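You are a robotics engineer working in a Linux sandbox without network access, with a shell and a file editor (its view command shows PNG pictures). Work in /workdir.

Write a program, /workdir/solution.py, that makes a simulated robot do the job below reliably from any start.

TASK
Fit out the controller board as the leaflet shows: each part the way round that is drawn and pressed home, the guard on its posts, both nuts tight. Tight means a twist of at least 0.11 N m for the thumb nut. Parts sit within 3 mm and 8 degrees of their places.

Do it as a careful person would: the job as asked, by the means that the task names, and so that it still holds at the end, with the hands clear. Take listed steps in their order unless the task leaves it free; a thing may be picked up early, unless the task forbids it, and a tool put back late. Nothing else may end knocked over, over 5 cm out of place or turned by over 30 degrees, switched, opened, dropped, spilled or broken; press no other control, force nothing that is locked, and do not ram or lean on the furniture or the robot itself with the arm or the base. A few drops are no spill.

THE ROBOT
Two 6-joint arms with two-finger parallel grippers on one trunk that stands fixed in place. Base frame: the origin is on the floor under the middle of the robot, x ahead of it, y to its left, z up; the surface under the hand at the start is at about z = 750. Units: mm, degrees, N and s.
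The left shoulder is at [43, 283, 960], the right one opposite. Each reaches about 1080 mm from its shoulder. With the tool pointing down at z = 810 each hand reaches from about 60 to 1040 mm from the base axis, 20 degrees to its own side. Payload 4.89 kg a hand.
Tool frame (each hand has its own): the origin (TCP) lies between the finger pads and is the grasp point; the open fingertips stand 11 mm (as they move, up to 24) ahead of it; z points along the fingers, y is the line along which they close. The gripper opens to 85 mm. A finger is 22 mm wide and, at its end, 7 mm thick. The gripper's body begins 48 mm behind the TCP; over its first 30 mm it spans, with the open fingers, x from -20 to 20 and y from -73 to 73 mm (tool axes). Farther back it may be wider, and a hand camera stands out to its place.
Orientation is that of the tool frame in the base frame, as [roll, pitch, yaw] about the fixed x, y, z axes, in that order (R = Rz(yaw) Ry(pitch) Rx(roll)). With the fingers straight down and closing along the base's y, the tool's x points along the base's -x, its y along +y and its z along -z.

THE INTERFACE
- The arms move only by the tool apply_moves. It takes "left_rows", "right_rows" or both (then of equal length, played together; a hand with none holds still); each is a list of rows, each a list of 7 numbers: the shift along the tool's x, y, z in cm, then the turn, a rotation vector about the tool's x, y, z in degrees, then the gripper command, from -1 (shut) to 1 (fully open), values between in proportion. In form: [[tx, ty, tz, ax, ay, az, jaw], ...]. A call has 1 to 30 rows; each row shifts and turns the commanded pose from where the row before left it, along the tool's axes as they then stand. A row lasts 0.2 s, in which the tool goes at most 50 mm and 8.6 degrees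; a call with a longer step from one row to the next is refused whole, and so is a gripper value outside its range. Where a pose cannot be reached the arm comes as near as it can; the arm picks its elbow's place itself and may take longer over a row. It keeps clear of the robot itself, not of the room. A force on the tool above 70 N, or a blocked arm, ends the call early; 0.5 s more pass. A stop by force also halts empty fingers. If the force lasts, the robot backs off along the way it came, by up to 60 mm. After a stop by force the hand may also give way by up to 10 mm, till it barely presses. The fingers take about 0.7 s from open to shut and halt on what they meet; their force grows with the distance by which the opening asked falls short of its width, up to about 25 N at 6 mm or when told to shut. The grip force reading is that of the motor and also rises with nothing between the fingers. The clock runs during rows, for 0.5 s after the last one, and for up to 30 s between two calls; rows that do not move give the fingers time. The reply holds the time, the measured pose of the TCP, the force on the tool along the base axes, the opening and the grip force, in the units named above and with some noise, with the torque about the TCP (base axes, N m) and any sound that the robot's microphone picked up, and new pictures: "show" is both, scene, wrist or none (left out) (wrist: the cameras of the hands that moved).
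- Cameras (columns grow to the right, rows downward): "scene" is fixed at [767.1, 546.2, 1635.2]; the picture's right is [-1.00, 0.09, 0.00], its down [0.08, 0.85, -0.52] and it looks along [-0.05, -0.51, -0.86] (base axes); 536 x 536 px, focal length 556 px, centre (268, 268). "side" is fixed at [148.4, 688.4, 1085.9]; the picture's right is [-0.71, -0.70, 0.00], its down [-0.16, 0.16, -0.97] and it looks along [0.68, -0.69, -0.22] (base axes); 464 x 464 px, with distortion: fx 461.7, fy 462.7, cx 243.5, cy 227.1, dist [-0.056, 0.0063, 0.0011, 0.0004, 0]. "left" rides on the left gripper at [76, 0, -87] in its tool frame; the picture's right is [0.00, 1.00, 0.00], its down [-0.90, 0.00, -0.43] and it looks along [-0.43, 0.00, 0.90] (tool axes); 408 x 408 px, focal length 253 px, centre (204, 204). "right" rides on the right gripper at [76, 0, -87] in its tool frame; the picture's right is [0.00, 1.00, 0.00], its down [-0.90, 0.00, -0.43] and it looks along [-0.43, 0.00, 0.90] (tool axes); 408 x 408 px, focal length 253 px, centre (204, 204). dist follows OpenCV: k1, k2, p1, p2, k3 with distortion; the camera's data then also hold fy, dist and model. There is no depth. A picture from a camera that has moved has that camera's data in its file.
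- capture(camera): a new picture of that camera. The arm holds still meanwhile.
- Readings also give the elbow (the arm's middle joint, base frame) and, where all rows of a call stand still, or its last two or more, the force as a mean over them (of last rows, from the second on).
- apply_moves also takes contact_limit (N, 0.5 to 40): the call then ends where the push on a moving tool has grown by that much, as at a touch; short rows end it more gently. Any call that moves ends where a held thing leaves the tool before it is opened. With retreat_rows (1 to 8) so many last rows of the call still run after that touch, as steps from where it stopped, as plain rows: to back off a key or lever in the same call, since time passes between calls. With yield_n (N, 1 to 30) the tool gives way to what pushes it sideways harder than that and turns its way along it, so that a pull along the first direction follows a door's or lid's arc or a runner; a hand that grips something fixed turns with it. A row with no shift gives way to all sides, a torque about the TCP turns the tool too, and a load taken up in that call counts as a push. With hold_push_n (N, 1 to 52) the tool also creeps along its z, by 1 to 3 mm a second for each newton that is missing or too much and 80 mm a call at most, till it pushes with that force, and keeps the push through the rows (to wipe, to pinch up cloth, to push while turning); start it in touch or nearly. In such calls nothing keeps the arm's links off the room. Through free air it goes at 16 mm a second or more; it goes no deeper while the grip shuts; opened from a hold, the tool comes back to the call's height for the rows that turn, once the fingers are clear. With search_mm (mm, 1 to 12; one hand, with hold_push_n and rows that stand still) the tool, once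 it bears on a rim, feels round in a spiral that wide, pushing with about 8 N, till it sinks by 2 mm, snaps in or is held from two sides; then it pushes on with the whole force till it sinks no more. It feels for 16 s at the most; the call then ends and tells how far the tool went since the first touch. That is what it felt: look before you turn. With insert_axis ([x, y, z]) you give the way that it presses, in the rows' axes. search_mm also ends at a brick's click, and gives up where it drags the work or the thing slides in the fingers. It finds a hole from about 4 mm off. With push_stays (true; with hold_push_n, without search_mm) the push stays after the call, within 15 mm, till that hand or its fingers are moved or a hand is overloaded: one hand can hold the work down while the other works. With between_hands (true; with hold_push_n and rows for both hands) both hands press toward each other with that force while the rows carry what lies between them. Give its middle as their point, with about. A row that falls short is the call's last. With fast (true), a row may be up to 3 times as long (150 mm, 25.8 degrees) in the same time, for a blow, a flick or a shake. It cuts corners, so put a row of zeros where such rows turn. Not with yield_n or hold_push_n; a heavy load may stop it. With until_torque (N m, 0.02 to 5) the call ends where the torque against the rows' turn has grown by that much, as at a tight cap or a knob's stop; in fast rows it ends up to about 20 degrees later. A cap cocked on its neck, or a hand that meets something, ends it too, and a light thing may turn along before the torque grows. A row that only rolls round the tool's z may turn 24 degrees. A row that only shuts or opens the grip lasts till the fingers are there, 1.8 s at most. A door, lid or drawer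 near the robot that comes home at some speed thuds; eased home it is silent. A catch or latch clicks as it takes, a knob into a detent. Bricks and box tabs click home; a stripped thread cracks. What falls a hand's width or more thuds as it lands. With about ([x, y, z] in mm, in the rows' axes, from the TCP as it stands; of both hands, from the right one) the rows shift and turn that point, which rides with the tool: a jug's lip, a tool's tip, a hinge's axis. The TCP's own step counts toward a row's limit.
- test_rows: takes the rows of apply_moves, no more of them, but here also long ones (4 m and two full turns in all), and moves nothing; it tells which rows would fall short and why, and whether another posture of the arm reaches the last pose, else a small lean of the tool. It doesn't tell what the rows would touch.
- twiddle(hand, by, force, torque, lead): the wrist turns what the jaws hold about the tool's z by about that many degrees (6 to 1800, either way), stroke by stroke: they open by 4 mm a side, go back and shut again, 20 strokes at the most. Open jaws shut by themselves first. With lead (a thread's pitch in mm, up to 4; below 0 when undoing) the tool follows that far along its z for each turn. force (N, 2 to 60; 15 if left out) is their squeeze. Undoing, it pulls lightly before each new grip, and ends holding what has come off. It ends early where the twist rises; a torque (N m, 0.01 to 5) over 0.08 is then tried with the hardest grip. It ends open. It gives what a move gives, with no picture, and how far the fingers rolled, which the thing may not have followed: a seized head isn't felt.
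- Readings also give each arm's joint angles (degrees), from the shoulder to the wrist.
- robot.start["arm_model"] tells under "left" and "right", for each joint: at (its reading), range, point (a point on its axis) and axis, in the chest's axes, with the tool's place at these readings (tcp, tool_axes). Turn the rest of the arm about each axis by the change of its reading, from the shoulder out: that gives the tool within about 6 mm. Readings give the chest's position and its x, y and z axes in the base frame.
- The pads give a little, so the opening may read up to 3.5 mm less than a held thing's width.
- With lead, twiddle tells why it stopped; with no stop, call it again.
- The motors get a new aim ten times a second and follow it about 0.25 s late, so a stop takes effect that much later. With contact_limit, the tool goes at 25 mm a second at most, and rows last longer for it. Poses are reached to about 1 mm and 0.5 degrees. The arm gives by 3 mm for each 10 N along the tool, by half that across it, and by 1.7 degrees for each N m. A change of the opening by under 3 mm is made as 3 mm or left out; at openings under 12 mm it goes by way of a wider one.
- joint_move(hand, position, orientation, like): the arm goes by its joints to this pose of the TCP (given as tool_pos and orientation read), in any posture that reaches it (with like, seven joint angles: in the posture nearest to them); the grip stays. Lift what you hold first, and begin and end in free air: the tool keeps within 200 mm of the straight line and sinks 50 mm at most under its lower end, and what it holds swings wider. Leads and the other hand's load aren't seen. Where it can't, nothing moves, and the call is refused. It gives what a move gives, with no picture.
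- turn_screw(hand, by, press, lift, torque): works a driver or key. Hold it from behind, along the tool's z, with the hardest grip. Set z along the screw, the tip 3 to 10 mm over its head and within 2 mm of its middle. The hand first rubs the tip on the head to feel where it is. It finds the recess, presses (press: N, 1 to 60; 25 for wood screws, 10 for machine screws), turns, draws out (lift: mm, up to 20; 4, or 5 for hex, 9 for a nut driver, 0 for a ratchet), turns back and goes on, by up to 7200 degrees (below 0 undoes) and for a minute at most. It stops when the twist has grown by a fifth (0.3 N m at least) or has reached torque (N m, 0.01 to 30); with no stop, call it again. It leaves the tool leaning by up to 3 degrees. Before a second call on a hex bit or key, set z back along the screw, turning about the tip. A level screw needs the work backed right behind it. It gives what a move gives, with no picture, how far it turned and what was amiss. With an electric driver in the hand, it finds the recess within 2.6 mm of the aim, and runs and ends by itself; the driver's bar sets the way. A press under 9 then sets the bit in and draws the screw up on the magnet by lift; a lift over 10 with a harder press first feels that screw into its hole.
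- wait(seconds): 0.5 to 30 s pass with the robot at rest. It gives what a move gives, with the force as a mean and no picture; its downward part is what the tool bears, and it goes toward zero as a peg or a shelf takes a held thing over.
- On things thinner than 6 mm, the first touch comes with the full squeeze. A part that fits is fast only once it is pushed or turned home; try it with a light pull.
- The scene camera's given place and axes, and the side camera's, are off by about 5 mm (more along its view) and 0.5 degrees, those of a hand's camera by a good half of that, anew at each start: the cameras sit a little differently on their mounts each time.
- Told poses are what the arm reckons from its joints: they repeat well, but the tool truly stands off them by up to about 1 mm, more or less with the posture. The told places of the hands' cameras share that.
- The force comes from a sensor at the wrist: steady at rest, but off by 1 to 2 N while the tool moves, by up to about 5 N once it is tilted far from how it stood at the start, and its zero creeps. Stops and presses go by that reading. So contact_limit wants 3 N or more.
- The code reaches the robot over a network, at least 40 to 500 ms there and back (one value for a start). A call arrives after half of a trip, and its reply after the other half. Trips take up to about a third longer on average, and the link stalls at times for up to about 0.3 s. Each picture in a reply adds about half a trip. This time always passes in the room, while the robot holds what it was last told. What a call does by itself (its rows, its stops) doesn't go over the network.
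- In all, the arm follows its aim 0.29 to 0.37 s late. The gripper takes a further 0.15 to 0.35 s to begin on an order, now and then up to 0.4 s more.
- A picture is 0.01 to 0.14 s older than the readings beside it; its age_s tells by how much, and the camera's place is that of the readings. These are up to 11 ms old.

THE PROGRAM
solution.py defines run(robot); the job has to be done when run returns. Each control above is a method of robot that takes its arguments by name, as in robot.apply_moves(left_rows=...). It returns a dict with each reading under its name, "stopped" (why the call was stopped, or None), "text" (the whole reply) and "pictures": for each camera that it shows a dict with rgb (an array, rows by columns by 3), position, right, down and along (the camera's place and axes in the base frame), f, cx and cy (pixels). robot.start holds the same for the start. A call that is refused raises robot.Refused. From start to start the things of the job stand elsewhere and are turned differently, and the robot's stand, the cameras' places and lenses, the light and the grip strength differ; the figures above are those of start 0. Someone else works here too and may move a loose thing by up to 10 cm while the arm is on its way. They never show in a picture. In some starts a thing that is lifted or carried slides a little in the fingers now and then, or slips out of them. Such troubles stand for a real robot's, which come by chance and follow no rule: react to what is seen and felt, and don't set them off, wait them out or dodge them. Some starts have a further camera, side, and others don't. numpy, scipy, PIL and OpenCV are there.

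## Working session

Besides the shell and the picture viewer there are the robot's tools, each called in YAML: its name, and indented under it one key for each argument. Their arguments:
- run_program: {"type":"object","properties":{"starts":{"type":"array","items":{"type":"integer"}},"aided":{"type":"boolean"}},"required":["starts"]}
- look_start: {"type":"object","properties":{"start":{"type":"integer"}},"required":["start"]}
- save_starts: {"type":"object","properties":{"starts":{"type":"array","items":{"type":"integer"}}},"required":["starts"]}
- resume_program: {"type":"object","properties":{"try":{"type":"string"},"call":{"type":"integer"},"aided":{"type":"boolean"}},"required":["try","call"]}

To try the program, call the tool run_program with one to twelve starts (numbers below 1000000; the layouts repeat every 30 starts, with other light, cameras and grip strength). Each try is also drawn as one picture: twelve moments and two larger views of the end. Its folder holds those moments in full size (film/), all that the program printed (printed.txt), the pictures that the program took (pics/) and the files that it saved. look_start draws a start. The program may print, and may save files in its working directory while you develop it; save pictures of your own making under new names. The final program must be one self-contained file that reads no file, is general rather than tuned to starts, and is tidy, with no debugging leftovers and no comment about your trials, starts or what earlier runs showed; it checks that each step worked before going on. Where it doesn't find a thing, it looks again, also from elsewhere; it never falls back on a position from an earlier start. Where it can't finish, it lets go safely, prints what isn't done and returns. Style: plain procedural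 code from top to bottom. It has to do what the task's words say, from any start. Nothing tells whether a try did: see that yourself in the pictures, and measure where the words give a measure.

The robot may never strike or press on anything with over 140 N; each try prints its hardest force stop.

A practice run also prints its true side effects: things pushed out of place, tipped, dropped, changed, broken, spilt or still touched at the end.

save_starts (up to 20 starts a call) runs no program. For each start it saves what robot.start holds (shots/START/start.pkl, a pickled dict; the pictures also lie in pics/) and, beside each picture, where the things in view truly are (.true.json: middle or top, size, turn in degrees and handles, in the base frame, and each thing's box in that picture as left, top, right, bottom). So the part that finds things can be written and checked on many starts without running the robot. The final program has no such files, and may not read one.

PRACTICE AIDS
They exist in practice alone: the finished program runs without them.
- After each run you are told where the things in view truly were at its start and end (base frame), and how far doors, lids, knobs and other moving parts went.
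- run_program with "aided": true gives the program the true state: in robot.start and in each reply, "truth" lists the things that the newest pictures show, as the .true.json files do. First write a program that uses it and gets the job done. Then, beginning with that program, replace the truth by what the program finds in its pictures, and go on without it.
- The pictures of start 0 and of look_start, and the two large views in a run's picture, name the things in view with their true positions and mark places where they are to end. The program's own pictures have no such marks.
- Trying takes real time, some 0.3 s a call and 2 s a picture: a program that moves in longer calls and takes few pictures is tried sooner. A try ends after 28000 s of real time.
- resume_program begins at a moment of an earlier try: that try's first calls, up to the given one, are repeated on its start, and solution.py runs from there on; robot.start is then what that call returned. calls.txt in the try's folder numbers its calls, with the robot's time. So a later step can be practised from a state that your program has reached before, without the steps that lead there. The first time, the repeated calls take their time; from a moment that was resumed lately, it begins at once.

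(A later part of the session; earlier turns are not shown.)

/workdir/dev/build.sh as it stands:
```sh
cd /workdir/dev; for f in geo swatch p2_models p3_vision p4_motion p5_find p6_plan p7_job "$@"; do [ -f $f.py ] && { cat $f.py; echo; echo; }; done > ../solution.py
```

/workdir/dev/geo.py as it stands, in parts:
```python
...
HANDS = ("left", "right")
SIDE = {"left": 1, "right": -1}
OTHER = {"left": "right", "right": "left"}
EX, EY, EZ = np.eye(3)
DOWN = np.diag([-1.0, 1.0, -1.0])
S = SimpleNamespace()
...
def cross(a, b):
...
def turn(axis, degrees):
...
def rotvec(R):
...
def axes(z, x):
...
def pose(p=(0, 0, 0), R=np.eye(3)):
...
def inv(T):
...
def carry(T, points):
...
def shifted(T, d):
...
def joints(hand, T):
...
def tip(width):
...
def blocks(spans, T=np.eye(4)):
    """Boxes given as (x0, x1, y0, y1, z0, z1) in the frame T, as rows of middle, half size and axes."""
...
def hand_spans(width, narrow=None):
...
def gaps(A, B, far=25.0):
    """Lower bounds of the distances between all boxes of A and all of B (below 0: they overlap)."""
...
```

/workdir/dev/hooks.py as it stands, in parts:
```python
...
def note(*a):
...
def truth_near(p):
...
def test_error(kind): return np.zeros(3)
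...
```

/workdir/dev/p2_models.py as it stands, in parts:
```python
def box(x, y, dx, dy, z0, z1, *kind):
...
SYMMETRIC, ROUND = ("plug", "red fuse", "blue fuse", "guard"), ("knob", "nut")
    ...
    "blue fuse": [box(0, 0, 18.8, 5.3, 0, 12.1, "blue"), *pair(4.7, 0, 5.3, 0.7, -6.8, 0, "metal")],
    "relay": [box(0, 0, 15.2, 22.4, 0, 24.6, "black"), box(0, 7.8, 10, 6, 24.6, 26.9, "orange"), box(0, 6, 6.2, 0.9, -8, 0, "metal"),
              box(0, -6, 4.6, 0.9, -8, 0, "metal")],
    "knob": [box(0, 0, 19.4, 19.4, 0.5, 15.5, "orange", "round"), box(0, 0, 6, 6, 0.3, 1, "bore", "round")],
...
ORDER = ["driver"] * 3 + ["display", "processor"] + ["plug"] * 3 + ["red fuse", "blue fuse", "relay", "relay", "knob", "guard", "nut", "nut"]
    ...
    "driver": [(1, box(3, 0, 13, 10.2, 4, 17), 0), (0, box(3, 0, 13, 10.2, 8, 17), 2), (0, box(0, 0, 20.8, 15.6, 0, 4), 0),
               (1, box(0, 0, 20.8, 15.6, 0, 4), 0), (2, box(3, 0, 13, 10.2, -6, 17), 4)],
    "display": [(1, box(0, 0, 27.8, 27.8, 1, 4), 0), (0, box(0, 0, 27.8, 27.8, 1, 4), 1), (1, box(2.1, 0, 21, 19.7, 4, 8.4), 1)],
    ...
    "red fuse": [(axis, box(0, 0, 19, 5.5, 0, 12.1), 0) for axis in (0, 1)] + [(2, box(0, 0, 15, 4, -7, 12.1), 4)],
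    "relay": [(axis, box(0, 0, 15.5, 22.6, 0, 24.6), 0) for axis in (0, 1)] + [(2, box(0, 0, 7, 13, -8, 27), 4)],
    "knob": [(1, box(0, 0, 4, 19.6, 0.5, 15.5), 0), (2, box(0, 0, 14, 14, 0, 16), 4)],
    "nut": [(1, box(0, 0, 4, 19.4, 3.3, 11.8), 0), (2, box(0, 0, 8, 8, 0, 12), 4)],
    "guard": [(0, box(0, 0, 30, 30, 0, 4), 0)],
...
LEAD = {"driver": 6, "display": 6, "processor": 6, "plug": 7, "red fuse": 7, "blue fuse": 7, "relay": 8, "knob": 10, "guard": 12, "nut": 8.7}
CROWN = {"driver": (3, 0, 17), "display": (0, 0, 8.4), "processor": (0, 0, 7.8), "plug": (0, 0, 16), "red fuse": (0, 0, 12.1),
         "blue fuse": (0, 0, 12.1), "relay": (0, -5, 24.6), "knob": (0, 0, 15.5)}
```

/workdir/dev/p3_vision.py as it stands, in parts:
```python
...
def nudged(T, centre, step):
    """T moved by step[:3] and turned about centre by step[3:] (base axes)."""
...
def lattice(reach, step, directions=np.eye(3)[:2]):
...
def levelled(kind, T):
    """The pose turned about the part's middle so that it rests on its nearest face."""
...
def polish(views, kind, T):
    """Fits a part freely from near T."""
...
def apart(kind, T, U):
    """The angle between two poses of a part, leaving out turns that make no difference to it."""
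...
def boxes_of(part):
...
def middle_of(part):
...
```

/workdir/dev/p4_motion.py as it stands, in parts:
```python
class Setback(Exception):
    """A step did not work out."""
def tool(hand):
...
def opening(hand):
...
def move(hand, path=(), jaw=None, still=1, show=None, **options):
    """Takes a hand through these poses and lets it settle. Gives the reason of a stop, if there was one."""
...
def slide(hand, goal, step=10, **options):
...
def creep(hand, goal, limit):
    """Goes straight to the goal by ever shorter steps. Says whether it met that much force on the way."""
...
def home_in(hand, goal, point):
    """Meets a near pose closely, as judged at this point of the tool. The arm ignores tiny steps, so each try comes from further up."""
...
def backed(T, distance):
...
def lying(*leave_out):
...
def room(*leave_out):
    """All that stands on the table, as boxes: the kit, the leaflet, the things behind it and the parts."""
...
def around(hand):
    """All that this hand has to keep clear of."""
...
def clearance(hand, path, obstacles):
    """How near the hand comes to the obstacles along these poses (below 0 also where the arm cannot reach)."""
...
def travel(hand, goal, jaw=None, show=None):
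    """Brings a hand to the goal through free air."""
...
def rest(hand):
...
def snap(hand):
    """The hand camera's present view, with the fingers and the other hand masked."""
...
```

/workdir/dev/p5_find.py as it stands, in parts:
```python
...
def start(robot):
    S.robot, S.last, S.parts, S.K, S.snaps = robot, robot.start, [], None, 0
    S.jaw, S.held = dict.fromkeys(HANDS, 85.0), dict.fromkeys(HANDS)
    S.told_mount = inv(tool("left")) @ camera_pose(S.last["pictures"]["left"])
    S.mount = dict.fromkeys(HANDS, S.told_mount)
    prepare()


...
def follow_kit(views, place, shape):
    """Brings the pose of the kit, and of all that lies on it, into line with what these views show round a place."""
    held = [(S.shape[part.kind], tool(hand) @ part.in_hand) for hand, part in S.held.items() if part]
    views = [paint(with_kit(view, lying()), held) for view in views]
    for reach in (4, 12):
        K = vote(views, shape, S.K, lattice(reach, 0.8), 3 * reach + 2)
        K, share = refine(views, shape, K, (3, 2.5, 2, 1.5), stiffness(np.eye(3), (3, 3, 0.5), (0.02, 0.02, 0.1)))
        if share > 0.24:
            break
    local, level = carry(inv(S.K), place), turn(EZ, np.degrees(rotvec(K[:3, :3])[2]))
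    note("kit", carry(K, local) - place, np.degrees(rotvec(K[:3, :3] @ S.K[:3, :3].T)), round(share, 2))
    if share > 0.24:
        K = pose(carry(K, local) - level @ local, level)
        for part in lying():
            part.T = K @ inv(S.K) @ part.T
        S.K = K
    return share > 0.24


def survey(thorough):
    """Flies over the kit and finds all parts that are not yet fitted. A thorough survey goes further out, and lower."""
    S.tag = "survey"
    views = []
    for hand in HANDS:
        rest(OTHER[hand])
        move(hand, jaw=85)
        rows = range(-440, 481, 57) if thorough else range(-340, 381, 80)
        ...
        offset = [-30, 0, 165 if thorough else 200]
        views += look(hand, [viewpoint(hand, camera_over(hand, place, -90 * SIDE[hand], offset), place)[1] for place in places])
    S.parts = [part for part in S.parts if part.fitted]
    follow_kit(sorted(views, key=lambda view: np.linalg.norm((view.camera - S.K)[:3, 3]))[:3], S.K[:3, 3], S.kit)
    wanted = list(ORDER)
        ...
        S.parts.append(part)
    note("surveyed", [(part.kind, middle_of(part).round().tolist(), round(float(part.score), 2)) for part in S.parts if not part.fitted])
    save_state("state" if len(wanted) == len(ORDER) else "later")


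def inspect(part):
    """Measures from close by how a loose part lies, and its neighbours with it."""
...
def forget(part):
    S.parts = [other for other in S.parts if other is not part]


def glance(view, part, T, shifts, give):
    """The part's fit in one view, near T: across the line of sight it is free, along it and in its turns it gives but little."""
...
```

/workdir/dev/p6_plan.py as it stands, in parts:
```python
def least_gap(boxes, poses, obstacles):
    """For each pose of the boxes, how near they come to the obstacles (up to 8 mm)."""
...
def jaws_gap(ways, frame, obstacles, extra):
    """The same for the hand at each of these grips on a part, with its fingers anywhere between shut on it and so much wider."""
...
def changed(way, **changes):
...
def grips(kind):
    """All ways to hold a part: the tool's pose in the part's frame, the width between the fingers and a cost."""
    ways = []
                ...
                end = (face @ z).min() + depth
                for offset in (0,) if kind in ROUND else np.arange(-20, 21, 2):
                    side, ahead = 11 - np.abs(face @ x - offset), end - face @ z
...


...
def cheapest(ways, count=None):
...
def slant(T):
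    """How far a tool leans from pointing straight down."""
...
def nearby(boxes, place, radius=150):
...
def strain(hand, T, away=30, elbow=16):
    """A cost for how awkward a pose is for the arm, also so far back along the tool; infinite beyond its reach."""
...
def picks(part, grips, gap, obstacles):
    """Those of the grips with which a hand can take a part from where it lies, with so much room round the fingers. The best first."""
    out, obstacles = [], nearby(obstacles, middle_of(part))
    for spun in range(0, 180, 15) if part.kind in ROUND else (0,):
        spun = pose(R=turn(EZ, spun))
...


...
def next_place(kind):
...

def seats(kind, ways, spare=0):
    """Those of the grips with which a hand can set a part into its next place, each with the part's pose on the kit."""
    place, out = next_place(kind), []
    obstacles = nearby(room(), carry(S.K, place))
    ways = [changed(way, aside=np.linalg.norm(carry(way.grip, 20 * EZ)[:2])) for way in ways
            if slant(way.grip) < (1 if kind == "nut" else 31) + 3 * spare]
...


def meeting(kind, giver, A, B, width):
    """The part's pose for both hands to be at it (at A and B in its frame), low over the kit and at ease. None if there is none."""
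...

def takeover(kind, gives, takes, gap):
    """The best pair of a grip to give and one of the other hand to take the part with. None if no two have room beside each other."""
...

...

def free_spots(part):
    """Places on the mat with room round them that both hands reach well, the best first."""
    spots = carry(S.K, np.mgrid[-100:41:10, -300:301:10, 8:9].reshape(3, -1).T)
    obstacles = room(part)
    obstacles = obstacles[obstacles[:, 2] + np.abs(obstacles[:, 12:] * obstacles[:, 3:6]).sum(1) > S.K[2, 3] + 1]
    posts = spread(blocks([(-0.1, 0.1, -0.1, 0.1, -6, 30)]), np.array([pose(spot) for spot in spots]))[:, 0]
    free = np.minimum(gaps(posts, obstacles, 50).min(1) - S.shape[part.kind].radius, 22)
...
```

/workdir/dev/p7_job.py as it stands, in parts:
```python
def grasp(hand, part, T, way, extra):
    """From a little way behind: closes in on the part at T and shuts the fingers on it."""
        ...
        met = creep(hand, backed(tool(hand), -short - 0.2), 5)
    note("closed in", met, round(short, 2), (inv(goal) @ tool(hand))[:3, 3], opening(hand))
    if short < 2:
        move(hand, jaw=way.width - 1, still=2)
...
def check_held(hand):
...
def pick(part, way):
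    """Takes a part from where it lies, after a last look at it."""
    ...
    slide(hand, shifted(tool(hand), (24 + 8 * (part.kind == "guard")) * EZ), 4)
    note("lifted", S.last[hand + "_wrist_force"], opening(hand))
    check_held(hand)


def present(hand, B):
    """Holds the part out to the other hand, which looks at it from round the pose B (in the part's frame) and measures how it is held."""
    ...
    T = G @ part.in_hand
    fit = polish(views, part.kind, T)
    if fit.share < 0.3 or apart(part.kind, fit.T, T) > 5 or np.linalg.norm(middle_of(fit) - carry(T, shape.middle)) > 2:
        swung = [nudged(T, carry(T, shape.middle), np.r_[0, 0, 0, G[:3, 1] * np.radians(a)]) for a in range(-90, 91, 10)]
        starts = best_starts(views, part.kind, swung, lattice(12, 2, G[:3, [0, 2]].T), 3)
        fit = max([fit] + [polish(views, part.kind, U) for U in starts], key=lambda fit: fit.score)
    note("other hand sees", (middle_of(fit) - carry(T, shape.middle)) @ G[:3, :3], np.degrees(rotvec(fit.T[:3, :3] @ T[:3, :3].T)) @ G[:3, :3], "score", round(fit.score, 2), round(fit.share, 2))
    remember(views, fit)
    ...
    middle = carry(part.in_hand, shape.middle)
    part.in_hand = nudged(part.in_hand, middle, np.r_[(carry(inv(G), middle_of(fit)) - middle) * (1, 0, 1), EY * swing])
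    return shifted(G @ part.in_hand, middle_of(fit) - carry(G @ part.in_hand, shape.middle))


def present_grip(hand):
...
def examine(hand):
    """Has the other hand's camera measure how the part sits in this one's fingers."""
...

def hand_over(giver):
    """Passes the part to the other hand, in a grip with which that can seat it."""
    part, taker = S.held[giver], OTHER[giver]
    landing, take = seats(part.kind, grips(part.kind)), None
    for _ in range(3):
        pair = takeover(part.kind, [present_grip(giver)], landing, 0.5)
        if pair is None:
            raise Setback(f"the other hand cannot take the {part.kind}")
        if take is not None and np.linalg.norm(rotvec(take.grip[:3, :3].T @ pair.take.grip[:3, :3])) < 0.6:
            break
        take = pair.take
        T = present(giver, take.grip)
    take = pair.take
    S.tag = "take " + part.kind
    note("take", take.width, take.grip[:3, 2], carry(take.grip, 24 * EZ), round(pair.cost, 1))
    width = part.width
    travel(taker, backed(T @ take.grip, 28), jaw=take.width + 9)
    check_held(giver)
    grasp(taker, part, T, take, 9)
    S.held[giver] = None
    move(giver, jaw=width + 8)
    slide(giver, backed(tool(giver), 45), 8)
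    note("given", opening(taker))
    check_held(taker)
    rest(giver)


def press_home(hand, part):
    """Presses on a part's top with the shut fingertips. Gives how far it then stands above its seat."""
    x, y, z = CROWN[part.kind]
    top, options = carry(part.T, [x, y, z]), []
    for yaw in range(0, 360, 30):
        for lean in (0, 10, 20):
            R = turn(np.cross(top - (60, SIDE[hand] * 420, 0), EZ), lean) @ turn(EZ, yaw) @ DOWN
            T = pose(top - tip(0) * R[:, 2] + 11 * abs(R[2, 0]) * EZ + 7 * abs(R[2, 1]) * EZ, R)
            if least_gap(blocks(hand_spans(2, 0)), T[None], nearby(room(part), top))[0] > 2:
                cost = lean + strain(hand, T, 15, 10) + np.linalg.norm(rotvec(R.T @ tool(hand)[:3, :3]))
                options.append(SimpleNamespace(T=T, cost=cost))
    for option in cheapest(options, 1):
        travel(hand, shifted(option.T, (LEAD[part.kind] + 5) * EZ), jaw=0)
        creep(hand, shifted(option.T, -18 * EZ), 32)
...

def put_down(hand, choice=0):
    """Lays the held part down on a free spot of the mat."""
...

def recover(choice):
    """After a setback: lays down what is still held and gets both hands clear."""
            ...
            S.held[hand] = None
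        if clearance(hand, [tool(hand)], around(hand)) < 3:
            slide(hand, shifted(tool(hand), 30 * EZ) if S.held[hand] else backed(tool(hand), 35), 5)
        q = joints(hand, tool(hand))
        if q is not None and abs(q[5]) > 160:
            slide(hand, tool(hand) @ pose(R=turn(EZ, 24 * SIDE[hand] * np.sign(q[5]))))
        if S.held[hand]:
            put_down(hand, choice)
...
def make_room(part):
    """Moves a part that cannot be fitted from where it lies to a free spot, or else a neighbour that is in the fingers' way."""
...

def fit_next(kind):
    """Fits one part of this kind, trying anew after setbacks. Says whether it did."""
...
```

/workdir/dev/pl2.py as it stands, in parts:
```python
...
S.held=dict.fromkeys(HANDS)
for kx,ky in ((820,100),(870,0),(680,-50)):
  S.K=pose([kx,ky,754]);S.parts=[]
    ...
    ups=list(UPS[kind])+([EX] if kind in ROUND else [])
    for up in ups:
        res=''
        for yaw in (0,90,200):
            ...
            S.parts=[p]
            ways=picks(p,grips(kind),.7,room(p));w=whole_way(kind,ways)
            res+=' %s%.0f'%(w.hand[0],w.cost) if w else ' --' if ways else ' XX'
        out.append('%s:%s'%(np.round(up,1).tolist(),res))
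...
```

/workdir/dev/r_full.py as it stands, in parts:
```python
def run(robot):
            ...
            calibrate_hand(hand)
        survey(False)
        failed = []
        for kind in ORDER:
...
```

View /workdir/pics/a.png

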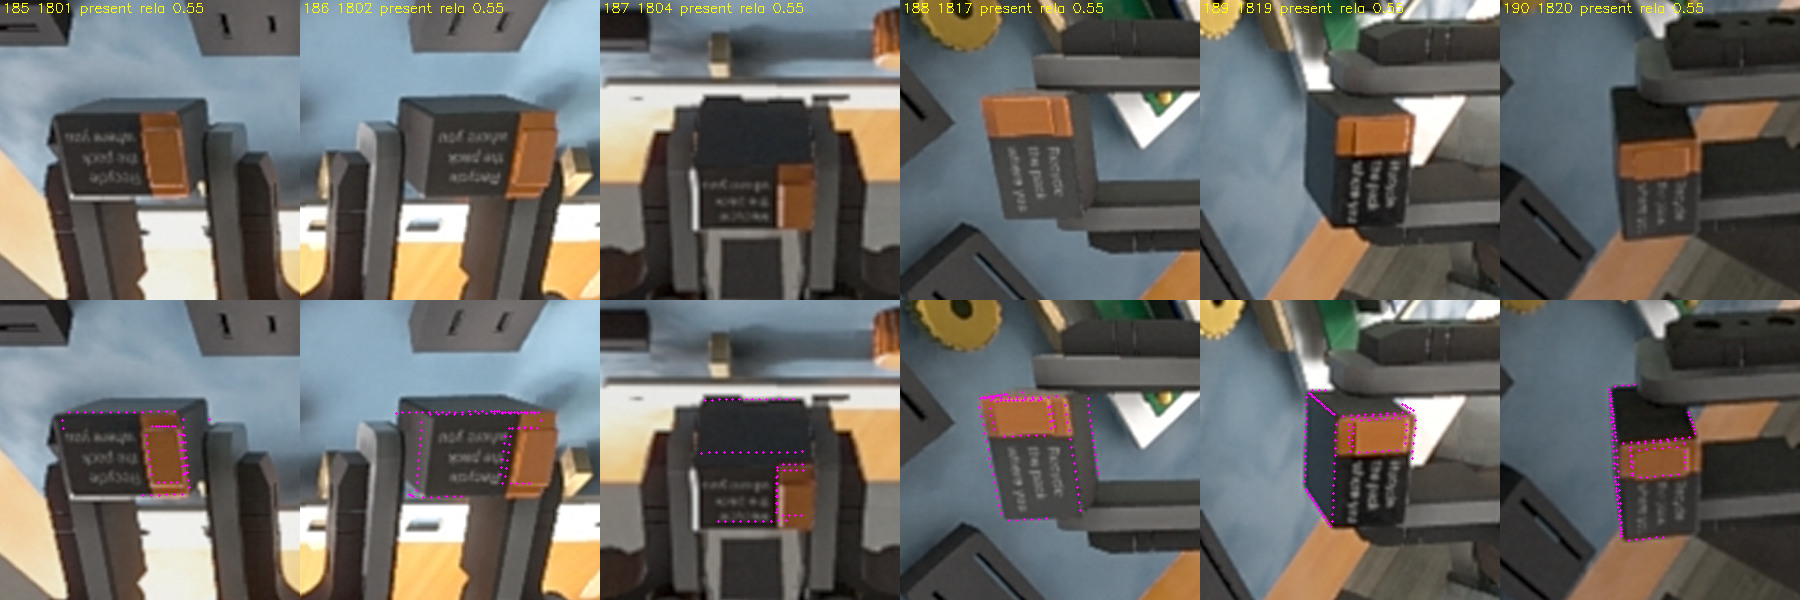

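```bash
cd /workdir/dev; python - <<'E'
def sub(s,a,b):
    assert a in s, a
    return s.replace(a,b)
s=open('p2_models.py').read()
s=sub(s,'''box(0, 7.8, 10, 6, 24.6, 26.9, "orange"), box(0, 6, 6.2, 0.9, -8, 0, "metal"),
              box(0, -6, 4.6, 0.9, -8, 0, "metal")],''','''box(0, 7.9, 15, 6.4, 24.6, 24.7, "orange"), box(0, 7.8, 10, 6, 24.7, 26.9, "orange"),
              box(0, 6, 6.2, 0.9, -8, 0, "metal"), box(0, -6, 4.6, 0.9, -8, 0, "metal")],''')
s=sub(s,", (2, box(3, 0, 13, 10.2, -6, 17), 4)]","]")
s=sub(s," + [(2, box(0, 0, 7, 13, -8, 27), 4)]","")
s=sub(s,'''"knob": [(1, box(0, 0, 4, 19.6, 0.5, 15.5), 0), (2, box(0, 0, 14, 14, 0, 16), 4)],''','''"knob": [(1, box(0, 0, 4, 19.6, 0.5, 15.5), 0), (0, box(0, 0, 19.6, 4, 0.5, 15.5), 0), (2, box(0, 0, 14, 14, 0, 16), 4)],''')
s=sub(s,'''"nut": [(1, box(0, 0, 4, 19.4, 3.3, 11.8), 0), (2,''','''"nut": [(1, box(0, 0, 4, 19.4, 3.3, 11.8), 0), (0, box(0, 0, 19.4, 4, 3.3, 11.8), 0), (2,''')
s+='''
GUARD_RESTS = [(-5, -275, 12), (-5, -294, 12), (12, 175, 10.7), (12, 230, 10.7), (12, -175, 10.7)]
'''
open('p2_models.py','w').write(s)

s=open('p6_plan.py').read()
s=sub(s,"for offset in (0,) if kind in ROUND else np.arange(-20, 21, 2):","for offset in (0,) if kind in ROUND and abs(z[2]) > 0.9 else np.arange(-20, 21, 2):")
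s=sub(s,"for spun in range(0, 180, 15) if part.kind in ROUND else (0,):","for spun in range(0, 90, 15) if part.kind in ROUND else (0,):")
s=sub(s,'''def seats(kind, ways, spare=0):
    """Those of the grips with which a hand can set a part into its next place, each with the part's pose on the kit."""
    place, out = next_place(kind), []
    obstacles = nearby(room(), carry(S.K, place))
''','''def seats(part, ways, spare=0):
    """Those of the grips with which a hand can set a part into its next place, each with the part's pose on the kit."""
    kind, place, out = part.kind, next_place(part.kind), []
    obstacles = nearby(room(part), carry(S.K, place))
''')
i,j=s.index('def takeover('),s.index('def free_spots(')
s=s[:i]+'''def sample(ways, count):
    """So many different ones of these grips: the best, and ever fewer of the others."""
    ways = cheapest({(way.hand, way.grip.tobytes()): way for way in cheapest(ways)[::-1]}.values())
    spare = max(0, len(ways) - count)
    return [ways[i + int(spare * (i / count) ** 3)] for i in range(min(count, len(ways)))]


def pair_costs(gives, takes, gap):
    """What each grip to give costs together with each grip to take; infinite where the hands have no room beside each other."""
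    costs = np.full((len(gives), len(takes)), np.inf)
    for j, take in enumerate(takes):
        fit = [i for i, give in enumerate(gives) if give.hand != take.hand and -0.55 < give.grip[:3, 2] @ take.grip[:3, 2] < 0.4]
        room_left = jaws_gap([gives[i] for i in fit], np.eye(4), blocks(hand_spans(take.width + 9, take.width), take.grip), 8)
        costs[fit, j] = [gives[i].cost + take.cost + 3 / free if free > gap else np.inf for i, free in zip(fit, room_left)]
    return costs


def takeover(part, gives, gap, changes):
    """The best pair of grips to give and to take a part, for it to be seated after at most so many changes of hands. None if there is none."""
    gives = sample(gives, 700)
    takes = sample(seats(part, grips(part.kind)), 260 if len(gives) > 1 else 1500)
    for change in range(changes):
        if change:
            sideways = sample([changed(way, hand=hand) for way in grips(part.kind) if abs(way.grip[2, 2]) < 0.55 for hand in HANDS], 1400)
            onward = pair_costs(sideways, sample(takes, 200), 1.5).min(1, initial=np.inf)
            takes = sample([changed(way, cost=cost) for way, cost in zip(sideways, onward)], 260 if len(gives) > 1 else 1500)
        costs = pair_costs(gives, takes, gap)
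        for i, j in zip(*np.unravel_index(costs.argsort(None)[[*range(min(costs.size, 8)), *range(8, min(costs.size, 200), 16)]], costs.shape)):
            if costs[i, j] < np.inf and meeting(part.kind, gives[i].hand, gives[i].grip, takes[j].grip, gives[i].width) is not None:
                return gives[i], takes[j]
    return None


def whole_way(part, changes):
    """The best pick from which a part gets into its place, with one hand or by changing hands. None if there is none."""
    ways = picks(part, grips(part.kind), 0.7, room(part))
    costs = {(way.hand, way.grip.tobytes()): way.cost for way in seats(part, grips(part.kind))[::-1]}
    for way in cheapest([changed(way, cost=way.cost + costs.get((way.hand, way.grip.tobytes()), np.inf)) for way in ways], 1):
        return way
    pair = takeover(part, ways, 1.2, changes) if ways and costs else None
    return pair and pair[0]


'''+s[j:]
s=sub(s,'''    """Places on the mat with room round them that both hands reach well, the best first."""
''','''    """Places to lay a part down with room round them, the best first. The guard rests on its rack or across two holders."""
    if part.kind == "guard":
        loose = np.vstack([boxes_of(other) for other in lying(part) if not other.fitted] + [blocks(S.board.spans[:1], S.K)])
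        free = gaps(blocks([box(x, y, 166, 30, 0, 20) for x, y, _ in GUARD_RESTS], S.K), loose, 80).min(1)
        return [carry(S.K, GUARD_RESTS[i]) for i in np.argsort(-free) if free[i] > 1]
''')
s=sub(s,"spots = carry(S.K, np.mgrid[-100:41:10, -300:301:10, 8:9].reshape(3, -1).T)","spots = carry(S.K, np.mgrid[-100:41:10, -300:301:10, 0:1].reshape(3, -1).T)")
s=sub(s,"blocks([(-0.1, 0.1, -0.1, 0.1, -6, 30)])","blocks([(-0.1, 0.1, -0.1, 0.1, 2, 38)])")
open('p6_plan.py','w').write(s)

s=open('p7_job.py').read()
s=sub(s,'''    fit = polish(views, part.kind, T)
    if fit.share < 0.3 or apart(part.kind, fit.T, T) > 5 or np.linalg.norm(middle_of(fit) - carry(T, shape.middle)) > 2:
''','''    fit = polish(views, part.kind, T)
    if fit.share < 0.3 or not stays(fit, T):
''')
s=sub(s,'''        fit = max([fit] + [polish(views, part.kind, U) for U in starts], key=lambda fit: fit.score)
''','''        fit = max([fit] + [polish(views, part.kind, U) for U in starts], key=lambda fit: fit.score * (1 + 0.3 * stays(fit, T)))
''')
s=sub(s,'''    part.in_hand = nudged(part.in_hand, middle, np.r_[(carry(inv(G), middle_of(fit)) - middle) * (1, 0, 1), EY * swing])
    return shifted(G @ part.in_hand, middle_of(fit) - carry(G @ part.in_hand, shape.middle))
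''','''    off = carry(inv(G), middle_of(fit)) - middle
    seen = nudged(part.in_hand, middle, np.r_[off * (1, 0, 1), EY * swing])
    part.in_hand = nudged(part.in_hand, middle, np.r_[0, 0, 0, EY * swing / 2]) if stays(fit, T) else seen
    return shifted(G @ seen, off[1] * G[:3, 1])
''')
s=sub(s,'''def present(hand, B):''','''def stays(fit, T):
    """Whether a fit lies at T, as nearly as the two arms agree."""
    return apart(fit.kind, fit.T, T) < 5 and np.linalg.norm(middle_of(fit) - carry(T, S.shape[fit.kind].middle)) < 2


def present(hand, B):''')
i,j=s.index('def hand_over('),s.index('def put_down(')
s=s[:i]+'''def hand_over(giver):
    """Passes the part to the other hand, in a grip that brings it nearer to being seated."""
    part, taker, shown = S.held[giver], OTHER[giver], None
    for _ in range(4):
        pair = takeover(part, [present_grip(giver)], 0.5, 2)
        if pair is None:
            raise Setback(f"the other hand cannot take the {part.kind}")
        take = pair[1]
        if shown is not None and np.linalg.norm(rotvec(shown[:3, :3].T @ take.grip[:3, :3])) < 0.6:
            break
        shown, T = take.grip, present(giver, take.grip)
    S.tag = "take " + part.kind
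    note("take", take.width, take.grip[:3, 2], carry(take.grip, 24 * EZ), round(take.cost, 1))
    width = part.width
    travel(taker, backed(T @ take.grip, 28), jaw=take.width + 9)
    check_held(giver)
    grasp(taker, part, T, take, 9)
    S.held[giver] = None
    move(giver, jaw=width + 8)
    slide(giver, backed(tool(giver), 45), 8)
    check_held(taker)
    rest(giver)


def load(hand):
    return S.last[hand + "_wrist_force"][2] - S.unloaded


def bear(hand, force, floor):
    """Goes down step by step until the hand bears on something with that force, or is at the height of the floor."""
    trace = []
    for _ in range(16):
        if load(hand) > force - 1.5 or tool(hand)[2, 3] < floor:
            break
        move(hand, [shifted(tool(hand), -np.clip((force - load(hand)) / 3, 1.3, 3) * EZ)])
        trace.append("%.1f:%.0f%s" % (tool(hand)[2, 3] - floor - 3, load(hand), "*" * S.snaps))
    note("   bear", *trace)


def ease(hand):
    """Takes the hand's weight off what it presses on."""
    for _ in range(4):
        if load(hand) > 3.5:
            move(hand, [shifted(tool(hand), max(1.2, (load(hand) - 1) / 3) * EZ)])


def press_home(hand, part):
    """Presses on a part's top with the shut fingertips."""
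    top, options = carry(part.T, CROWN[part.kind]), []
    for yaw in range(0, 360, 30):
        for lean in (0, 5, 10, 20):
            R = turn(np.cross(top - (60, SIDE[hand] * 420, 0), EZ), lean) @ turn(EZ, yaw) @ DOWN
            T = pose(top - tip(0) * R[:, 2] + 9 * abs(R[2, 0]) * EZ + 7 * abs(R[2, 1]) * EZ, R)
            if least_gap(blocks(hand_spans(2, 0)), T[None], nearby(room(part), top))[0] > 2:
                cost = lean + strain(hand, T, 15, 10) + np.linalg.norm(rotvec(R.T @ tool(hand)[:3, :3]))
                options.append(SimpleNamespace(T=T, cost=cost))
    if not cheapest(options):
        raise Setback(f"the {part.kind} cannot be pressed")
    T = cheapest(options)[0].T
    travel(hand, shifted(T, (LEAD[part.kind] + 6) * EZ), jaw=0)
    slide(hand, shifted(T, 6 * EZ), 3)
    S.unloaded, S.snaps = S.last[hand + "_wrist_force"][2], 0
    bear(hand, 33, T[2, 3] - 3)
    proud = tool(hand)[2, 3] - T[2, 3]
    note("pressed", round(proud, 2), round(slant(T)), S.last[hand + "_wrist_force"])
    ease(hand)
    slide(hand, shifted(tool(hand), 40 * EZ))
    if proud > 0.5 and not S.snaps:
        raise Setback(f"the {part.kind} does not go home")


def tighten(hand):
    """Runs the held nut down its stud until the twist has risen. Says whether it has."""
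    for _ in range(5):
        S.last = S.robot.twiddle(hand=hand, by=1800, force=15, torque=0.16, lead=0.8)
        S.jaw[hand] = opening(hand)
        note("twiddle", S.last["stopped"], S.last.get("fingers rolled"), carry(inv(S.K), tool(hand)[:3, 3]), S.last[hand + "_wrist_force"])
        if S.last["stopped"]:
            return "torque" in S.last["stopped"]
    return False


def insert(hand, goal):
    """Lowers the held part into its place. Where it lands beside its holes, it is tried a little to each side. Says whether it is in."""
    part = S.held[hand]
    lead, pinned = LEAD[part.kind], part.kind in CROWN
    force = np.clip(0.75 * S.last[hand + "_gripper_force"], 14, 20) if pinned else 6
    sideways = axes(EZ, goal[:3, 0])[:, :2]
    for aside in [(0, 0), (0, 0), (1.1, 0), (-1.1, 0), (0, 1), (0, -1), (2.2, 0), (-2.2, 0)][:8 if pinned else 2]:
        home_in(hand, shifted(goal, sideways @ aside + (lead + 2) * EZ), carry(part.in_hand, -lead * EZ))
        S.unloaded, S.snaps = S.last[hand + "_wrist_force"][2], 0
        note("homed", aside, (tool(hand)[:3, 3] - goal[:3, 3]), np.degrees(rotvec(tool(hand)[:3, :3] @ goal[:3, :3].T)), round(force, 1))
        bear(hand, force, goal[2, 3] - 3)
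        if not pinned and tool(hand)[2, 3] - goal[2, 3] > lead - 2.3:
            move(hand, still=4, hold_push_n=8, search_mm=3, insert_axis=list(map(float, -tool(hand)[2, :3])))
        off = tool(hand)[:3, 3] - goal[:3, 3]
        ease(hand)
        if S.snaps or off[2] < (3 if part.kind == "guard" else lead - 2.3):
            note("IN", part.kind, off)
            return True
        note("MISSED", part.kind, off)
        check_held(hand)
    return False


def let_go(hand, back):
    """Opens the fingers a little and draws the hand back along them."""
    width, S.held[hand] = S.held[hand].width, None
    move(hand, jaw=width + 8)
    slide(hand, backed(tool(hand), back), 8)
    q = joints(hand, tool(hand))
    if q is not None and abs(q[5]) > 166:
        slide(hand, tool(hand) @ pose(R=turn(EZ, 18 * SIDE[hand] * np.sign(q[5]))))


def sits(hand, part):
    """Looks whether a part that was let go is in its place."""
    move(hand, jaw=max(opening(hand), 45), show="wrist")
    view = snap(hand)
    follow_kit([view], middle_of(part), S.board)
    fit = glance(view, part, part.T, lattice(4, 0.5), 0.5)
    return fit.off < 1.7 and fit.share > 0.12


def seat(hand, local, sure):
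    """Sets the held part into its place on the kit. Says whether it did; if not, the part is still held."""
    part = S.held[hand]
    S.tag = "seat " + part.kind
    kind, lead = part.kind, LEAD[part.kind]
    travel(hand, shifted(S.K @ local, (lead + 7) * EZ) @ inv(part.in_hand), show="wrist")
    check_held(hand)
    view = snap(hand)
    if not follow_kit([view], carry(S.K, local[:3, 3]), S.board):
        note("BOARD UNSEEN")
    fit = glance(view, part, tool(hand) @ part.in_hand, lattice(5, 0.5, EY[None]), 0.7)
    if fit.share > 0.12 and fit.off < (3 if sure else 1.2):
        part.in_hand = inv(tool(hand)) @ fit.T
    elif not sure:
        return False
    goal = S.K @ local @ inv(part.in_hand)
    if not insert(hand, shifted(goal, test_error(kind))):
        slide(hand, shifted(goal, (lead + 8) * EZ), 4)
        return False
    fast = tighten(hand) if kind == "nut" else S.snaps or kind == "guard"
    part.T = S.K @ local
    let_go(hand, 45)
    if kind in CROWN and not (fast and sits(hand, part)):
        press_home(hand, part)
        fast = sits(hand, part)
    elif kind not in CROWN:
        fast = fast and sits(hand, part)
    if not fast:
        raise Setback(f"the {kind} does not sit right")
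    note("SEATED", kind, truth_near(middle_of(part)), "wanted", middle_of(part))
    part.fitted = True
    return True


def nearly_seated(part):
    """Whether a loose part already stands in its holes or on its posts."""
    place = S.K @ pose(next_place(part.kind))
    off = middle_of(part) - carry(place, S.shape[part.kind].middle)
    return np.hypot(off[0], off[1]) < 1.6 and -2 < off[2] < {"guard": 2, "nut": 6}.get(part.kind, 4.5) and apart(part.kind, part.T, place) < 8


def finish(part):
    """Presses home or tightens a part that already stands in its place."""
    ways = seats(part, grips(part.kind))
    if not ways:
        raise Setback(f"the {part.kind} cannot be reached")
    way, height = ways[0], part.T[2, 3]
    rest(OTHER[way.hand])
    part.T = S.K @ way.local
    if part.kind in CROWN:
        press_home(way.hand, part)
    elif part.kind == "nut":
        T = shifted(part.T, max(0, height - part.T[2, 3]) * EZ)
        travel(way.hand, backed(T @ way.grip, 30), jaw=way.width + 8)
        grasp(way.hand, part, T, way, 8)
        tight = tighten(way.hand)
        let_go(way.hand, 45)
        if not (tight and sits(way.hand, part)):
            raise Setback("the nut does not get tight")
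    note("FINISHED", part.kind, truth_near(middle_of(part)), "wanted", middle_of(part))
    part.fitted = True


'''+s[j:]
i,j=s.index('def put_down('),s.index('def recover(')
s=s[:i]+'''def put_down(hand, choice):
    """Lays the held part down on a free spot, turned one way or another by the choice."""
    part = S.held[hand]
    S.tag = "put down " + part.kind
    shape, obstacles, options = S.shape[part.kind], around(hand), []
    flat = levelled(part.kind, pose(R=DOWN) @ part.in_hand)[:3, :3]
    yaws = 90 - np.degrees(np.arctan2(flat[1, 0], flat[0, 0])) + np.array([0, 180]) if part.kind == "guard" else range(0, 360, 30)
    for rank, spot in enumerate(free_spots(part)[:40]):
        for yaw in yaws:
            R = S.K[:3, :3] @ turn(EZ, yaw) @ flat
            T = pose([*(spot - R @ shape.middle)[:2], spot[2] - (shape.hull @ R[2]).min()], R)
            G = T @ inv(part.in_hand)
            cost = rank * (4 if part.kind == "guard" else 0.1) + strain(hand, G) + abs((yaw - 120 * choice + 180) % 360 - 180) / 60
            options.append(SimpleNamespace(T=T, G=G, cost=cost))
    for option in cheapest(options):
        wide = blocks(hand_spans(opening(hand) + 8, opening(hand)), shifted(option.G, 3 * EZ))
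        if gaps(wide, obstacles).min() > 1.5 and clearance(hand, [shifted(option.G, 25 * EZ)], obstacles) > 6:
            travel(hand, shifted(option.G, 25 * EZ))
            creep(hand, shifted(option.G, -3 * EZ), 4)
            note("put down", middle_of(changed(part, T=option.T)), tool(hand)[:3, 3] - option.G[:3, 3])
            part.T = option.T
            return let_go(hand, 45)
    raise Setback(f"there is no room to lay the {part.kind} down")


def bring(hand):
    """Gets the held part into its place, by way of the other hand if this one's grip does not do for that."""
    part, sure = S.held[hand], False
    for _ in range(6):
        ways = [way for way in seats(part, [present_grip(hand)], 2) if way.hand == hand]
        if not ways:
            hand_over(hand)
            hand, sure = OTHER[hand], False
        elif seat(hand, ways[0].local, sure):
            return
        elif sure:
            break
        else:
            examine(hand)
            sure = True
    raise Setback(f"the {part.kind} does not go in")


'''+s[j:]
s=sub(s,'''        q = joints(hand, tool(hand))
        if q is not None and abs(q[5]) > 160:
            slide(hand, tool(hand) @ pose(R=turn(EZ, 24 * SIDE[hand] * np.sign(q[5]))))
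        if S.held[hand]:''','''        if S.held[hand]:''')
s=sub(s,'''        if clearance(hand, [tool(hand)], around(hand)) < 3:
''','''        S.jaw[hand] = 0 if S.held[hand] else opening(hand)
        if clearance(hand, [tool(hand)], around(hand)) < 3:
''')
i=s.index('def fit_next(')
s=s[:i]+'''def on_board(part):
    return (np.abs(carry(inv(S.K), middle_of(part))[:2]) < (68, 113)).all()


def fit_next(kind):
    """Fits one part of this kind, trying anew after setbacks. What has fallen onto the board is dealt with first. Says whether it did."""
    searches = 0
    for attempt in range(12):
        try:
            if attempt:
                recover(attempt)
            while S.lost or searches < 3 and not any(part.kind == kind and not part.fitted for part in S.parts):
                searches += not S.lost
                survey(searches > 0)
            loose = [part for part in S.parts if not part.fitted and (part.kind == kind or on_board(part) and part.tries < 2)]
            if not loose:
                return False
            part = min(loose, key=lambda part: (not on_board(part), part.tries, -part.score))
            part.tries += 1
            inspect(part)
            if part.kind == kind and nearly_seated(part):
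                finish(part)
                return True
            way = part.kind == kind and whole_way(part, 2 if part.T[2, 2] < -0.7 or part.tries > 2 else 1)
            if way:
                note("plan", kind, way.hand, way.width, way.extra, way.grip[:3, 2], carry(way.grip, 24 * EZ), round(way.cost, 1))
                pick(part, way)
                bring(way.hand)
                return True
            if on_board(part) or all(other.tries for other in loose):
                make_room(part)
        except (Setback, S.robot.Refused) as trouble:
            note("SETBACK", kind, trouble)
    return False
'''
s=sub(s,'''    note("closed in", met, round(short, 2), (inv(goal) @ tool(hand))[:3, 3], opening(hand))
''','''    if met: note("closed in", met, round(short, 2), (inv(goal) @ tool(hand))[:3, 3], opening(hand))
''')
s=sub(s,'''    note("lifted", S.last[hand + "_wrist_force"], opening(hand))
''','')
open('p7_job.py','w').write(s)

s=open('p5_find.py').read()
s=sub(s,"S.robot, S.last, S.parts, S.K, S.snaps = robot, robot.start, [], None, 0","S.robot, S.last, S.parts, S.K, S.snaps, S.lost = robot, robot.start, [], None, 0, True")
s=sub(s,"    S.parts = [part for part in S.parts if part.fitted]\n","    S.parts, S.lost = [part for part in S.parts if part.fitted], False\n")
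s=sub(s,"    S.parts = [other for other in S.parts if other is not part]\n","    S.parts, S.lost = [other for other in S.parts if other is not part], True\n")
s=sub(s,'''    note("kit", carry(K, local) - place,''','''    if share < 0.28 or np.linalg.norm(carry(K, local) - place) > 1: note("kit", carry(K, local) - place,''')
s=sub(s,'''    note("surveyed", [(part.kind, middle_of(part).round().tolist(), round(float(part.score), 2)) for part in S.parts if not part.fitted])''','''    note("surveyed", "missing", len(ORDER) - len(S.parts), [(part.kind, middle_of(part).round().tolist(), round(float(part.score), 2)) for part in S.parts if not part.fitted])''')
open('p5_find.py','w').write(s)
s=open('r_full.py').read()
s=sub(s,"        survey(False)\n","")
open('r_full.py','w').write(s)
s=open('pl2.py').read()
s=sub(s,"ways=picks(p,grips(kind),.7,room(p));w=whole_way(kind,ways)","w=whole_way(p,1);w2=w or whole_way(p,2)")
s=sub(s,"if w else ' --' if ways else ' XX'","if w else ' 2%s%.0f'%(w2.hand[0],w2.cost) if w2 else ' --'")
s=sub(s,"for kx,ky in ((820,100),(870,0),(680,-50)):","for kx,ky in eval(os.environ.get('KS','[(820,100)]')):")
s=sub(s,"    for up in ups:\n","    for up in ups[1:2]+ups[2:3]*(kind in ROUND or 'fuse' in kind)+ups[5:6]*('fuse' in kind):\n")
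open('pl2.py','w').write(s)
E
cd ..; export OMP_NUM_THREADS=1; (KS='[(870,0)]' timeout 570 python dev/pl2.py > /tmp/a.txt 2>&1 &) ; time timeout 570 python dev/pl2.py; sleep 5; cat /tmp/a.txt
```

```text
820 driver [-0,-0,-1]: r8 r8 r9
820 display [-0,-0,-1]: l15 l16 r18
820 processor [-0,-0,-1]: 2l7 2l8 2l7
820 plug [-0,-0,-1]: l8 r9 r8
820 red fuse [-0,-0,-1]: r11 r11 r10 ; [1,0,0]: l9 r9 l9 ; [-0,-1,-0]: r13 l13 r14
820 relay [-0,-0,-1]: l7 r7 l7
820 knob [-0,-0,-1]: l9 l9 l9 ; [1,0,0]: l9 l10 r9
820 nut [-0,-0,-1]: -- -- -- ; [1,0,0]: -- 2l9 2l9
870 driver [-0,-0,-1]: r8 r9 l9
870 display [-0,-0,-1]: l15 l15 r15
870 processor [-0,-0,-1]: 2l7 2l8 2l7
870 plug [-0,-0,-1]: r8 l8 r9
870 red fuse [-0,-0,-1]: l10 r10 r9 ; [1,0,0]: l9 l9 l9 ; [-0,-1,-0]: l13 r11 l14
870 relay [-0,-0,-1]: l7 r7 r7
real	2m45.181s
user	2m43.325s
sys	0m0.314s
```

```bash
cd /workdir/dev; bash build.sh hooks r_full; cd ..; cat > dev/undef.py <<'E'
import ast,builtins,sys
src=open('solution.py').read();t=ast.parse(src)
top=set(dir(builtins))
for n in ast.walk(t):
    if isinstance(n,(ast.Import,ast.ImportFrom)): top|={(a.asname or a.name).split('.')[0] for a in n.names}
for n in t.body:
    if isinstance(n,(ast.FunctionDef,ast.ClassDef)): top.add(n.name)
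    else: top|={x.id for x in ast.walk(n) if isinstance(x,ast.Name) and isinstance(x.ctx,ast.Store)}
used=set()
for n in t.body:
    loc={x.id for x in ast.walk(n) if isinstance(x,ast.Name) and isinstance(x.ctx,ast.Store)}|{x.arg for x in ast.walk(n) if isinstance(x,ast.arg)}|{x.name for x in ast.walk(n) if isinstance(x,(ast.FunctionDef,ast.ExceptHandler))}
    for x in ast.walk(n):
        if isinstance(x,ast.Name) and isinstance(x.ctx,ast.Load):
            used.add(x.id)
            if x.id not in loc|top: print('undefined',x.id,x.lineno)
defs={n.name:n for n in t.body if isinstance(n,ast.FunctionDef)}
for x in ast.walk(t):
    if isinstance(x,ast.Call) and isinstance(x.func,ast.Name) and x.func.id in defs and not any(isinstance(a,ast.Starred) for a in x.args):
        a=defs[x.func.id].args;n=len(x.args)+len([k for k in x.keywords if k.arg in [q.arg for q in a.args]])
        if n<len(a.args)-len(a.defaults) or (len(x.args)>len(a.args) and not a.vararg): print('arity',x.func.id,x.lineno)
print('unused',[n for n in top-used-set(dir(builtins))])
E
python dev/undef.py
```

```text
unused ['sounds', 'ALWAYS_PRESS', 'os', 'run']
```

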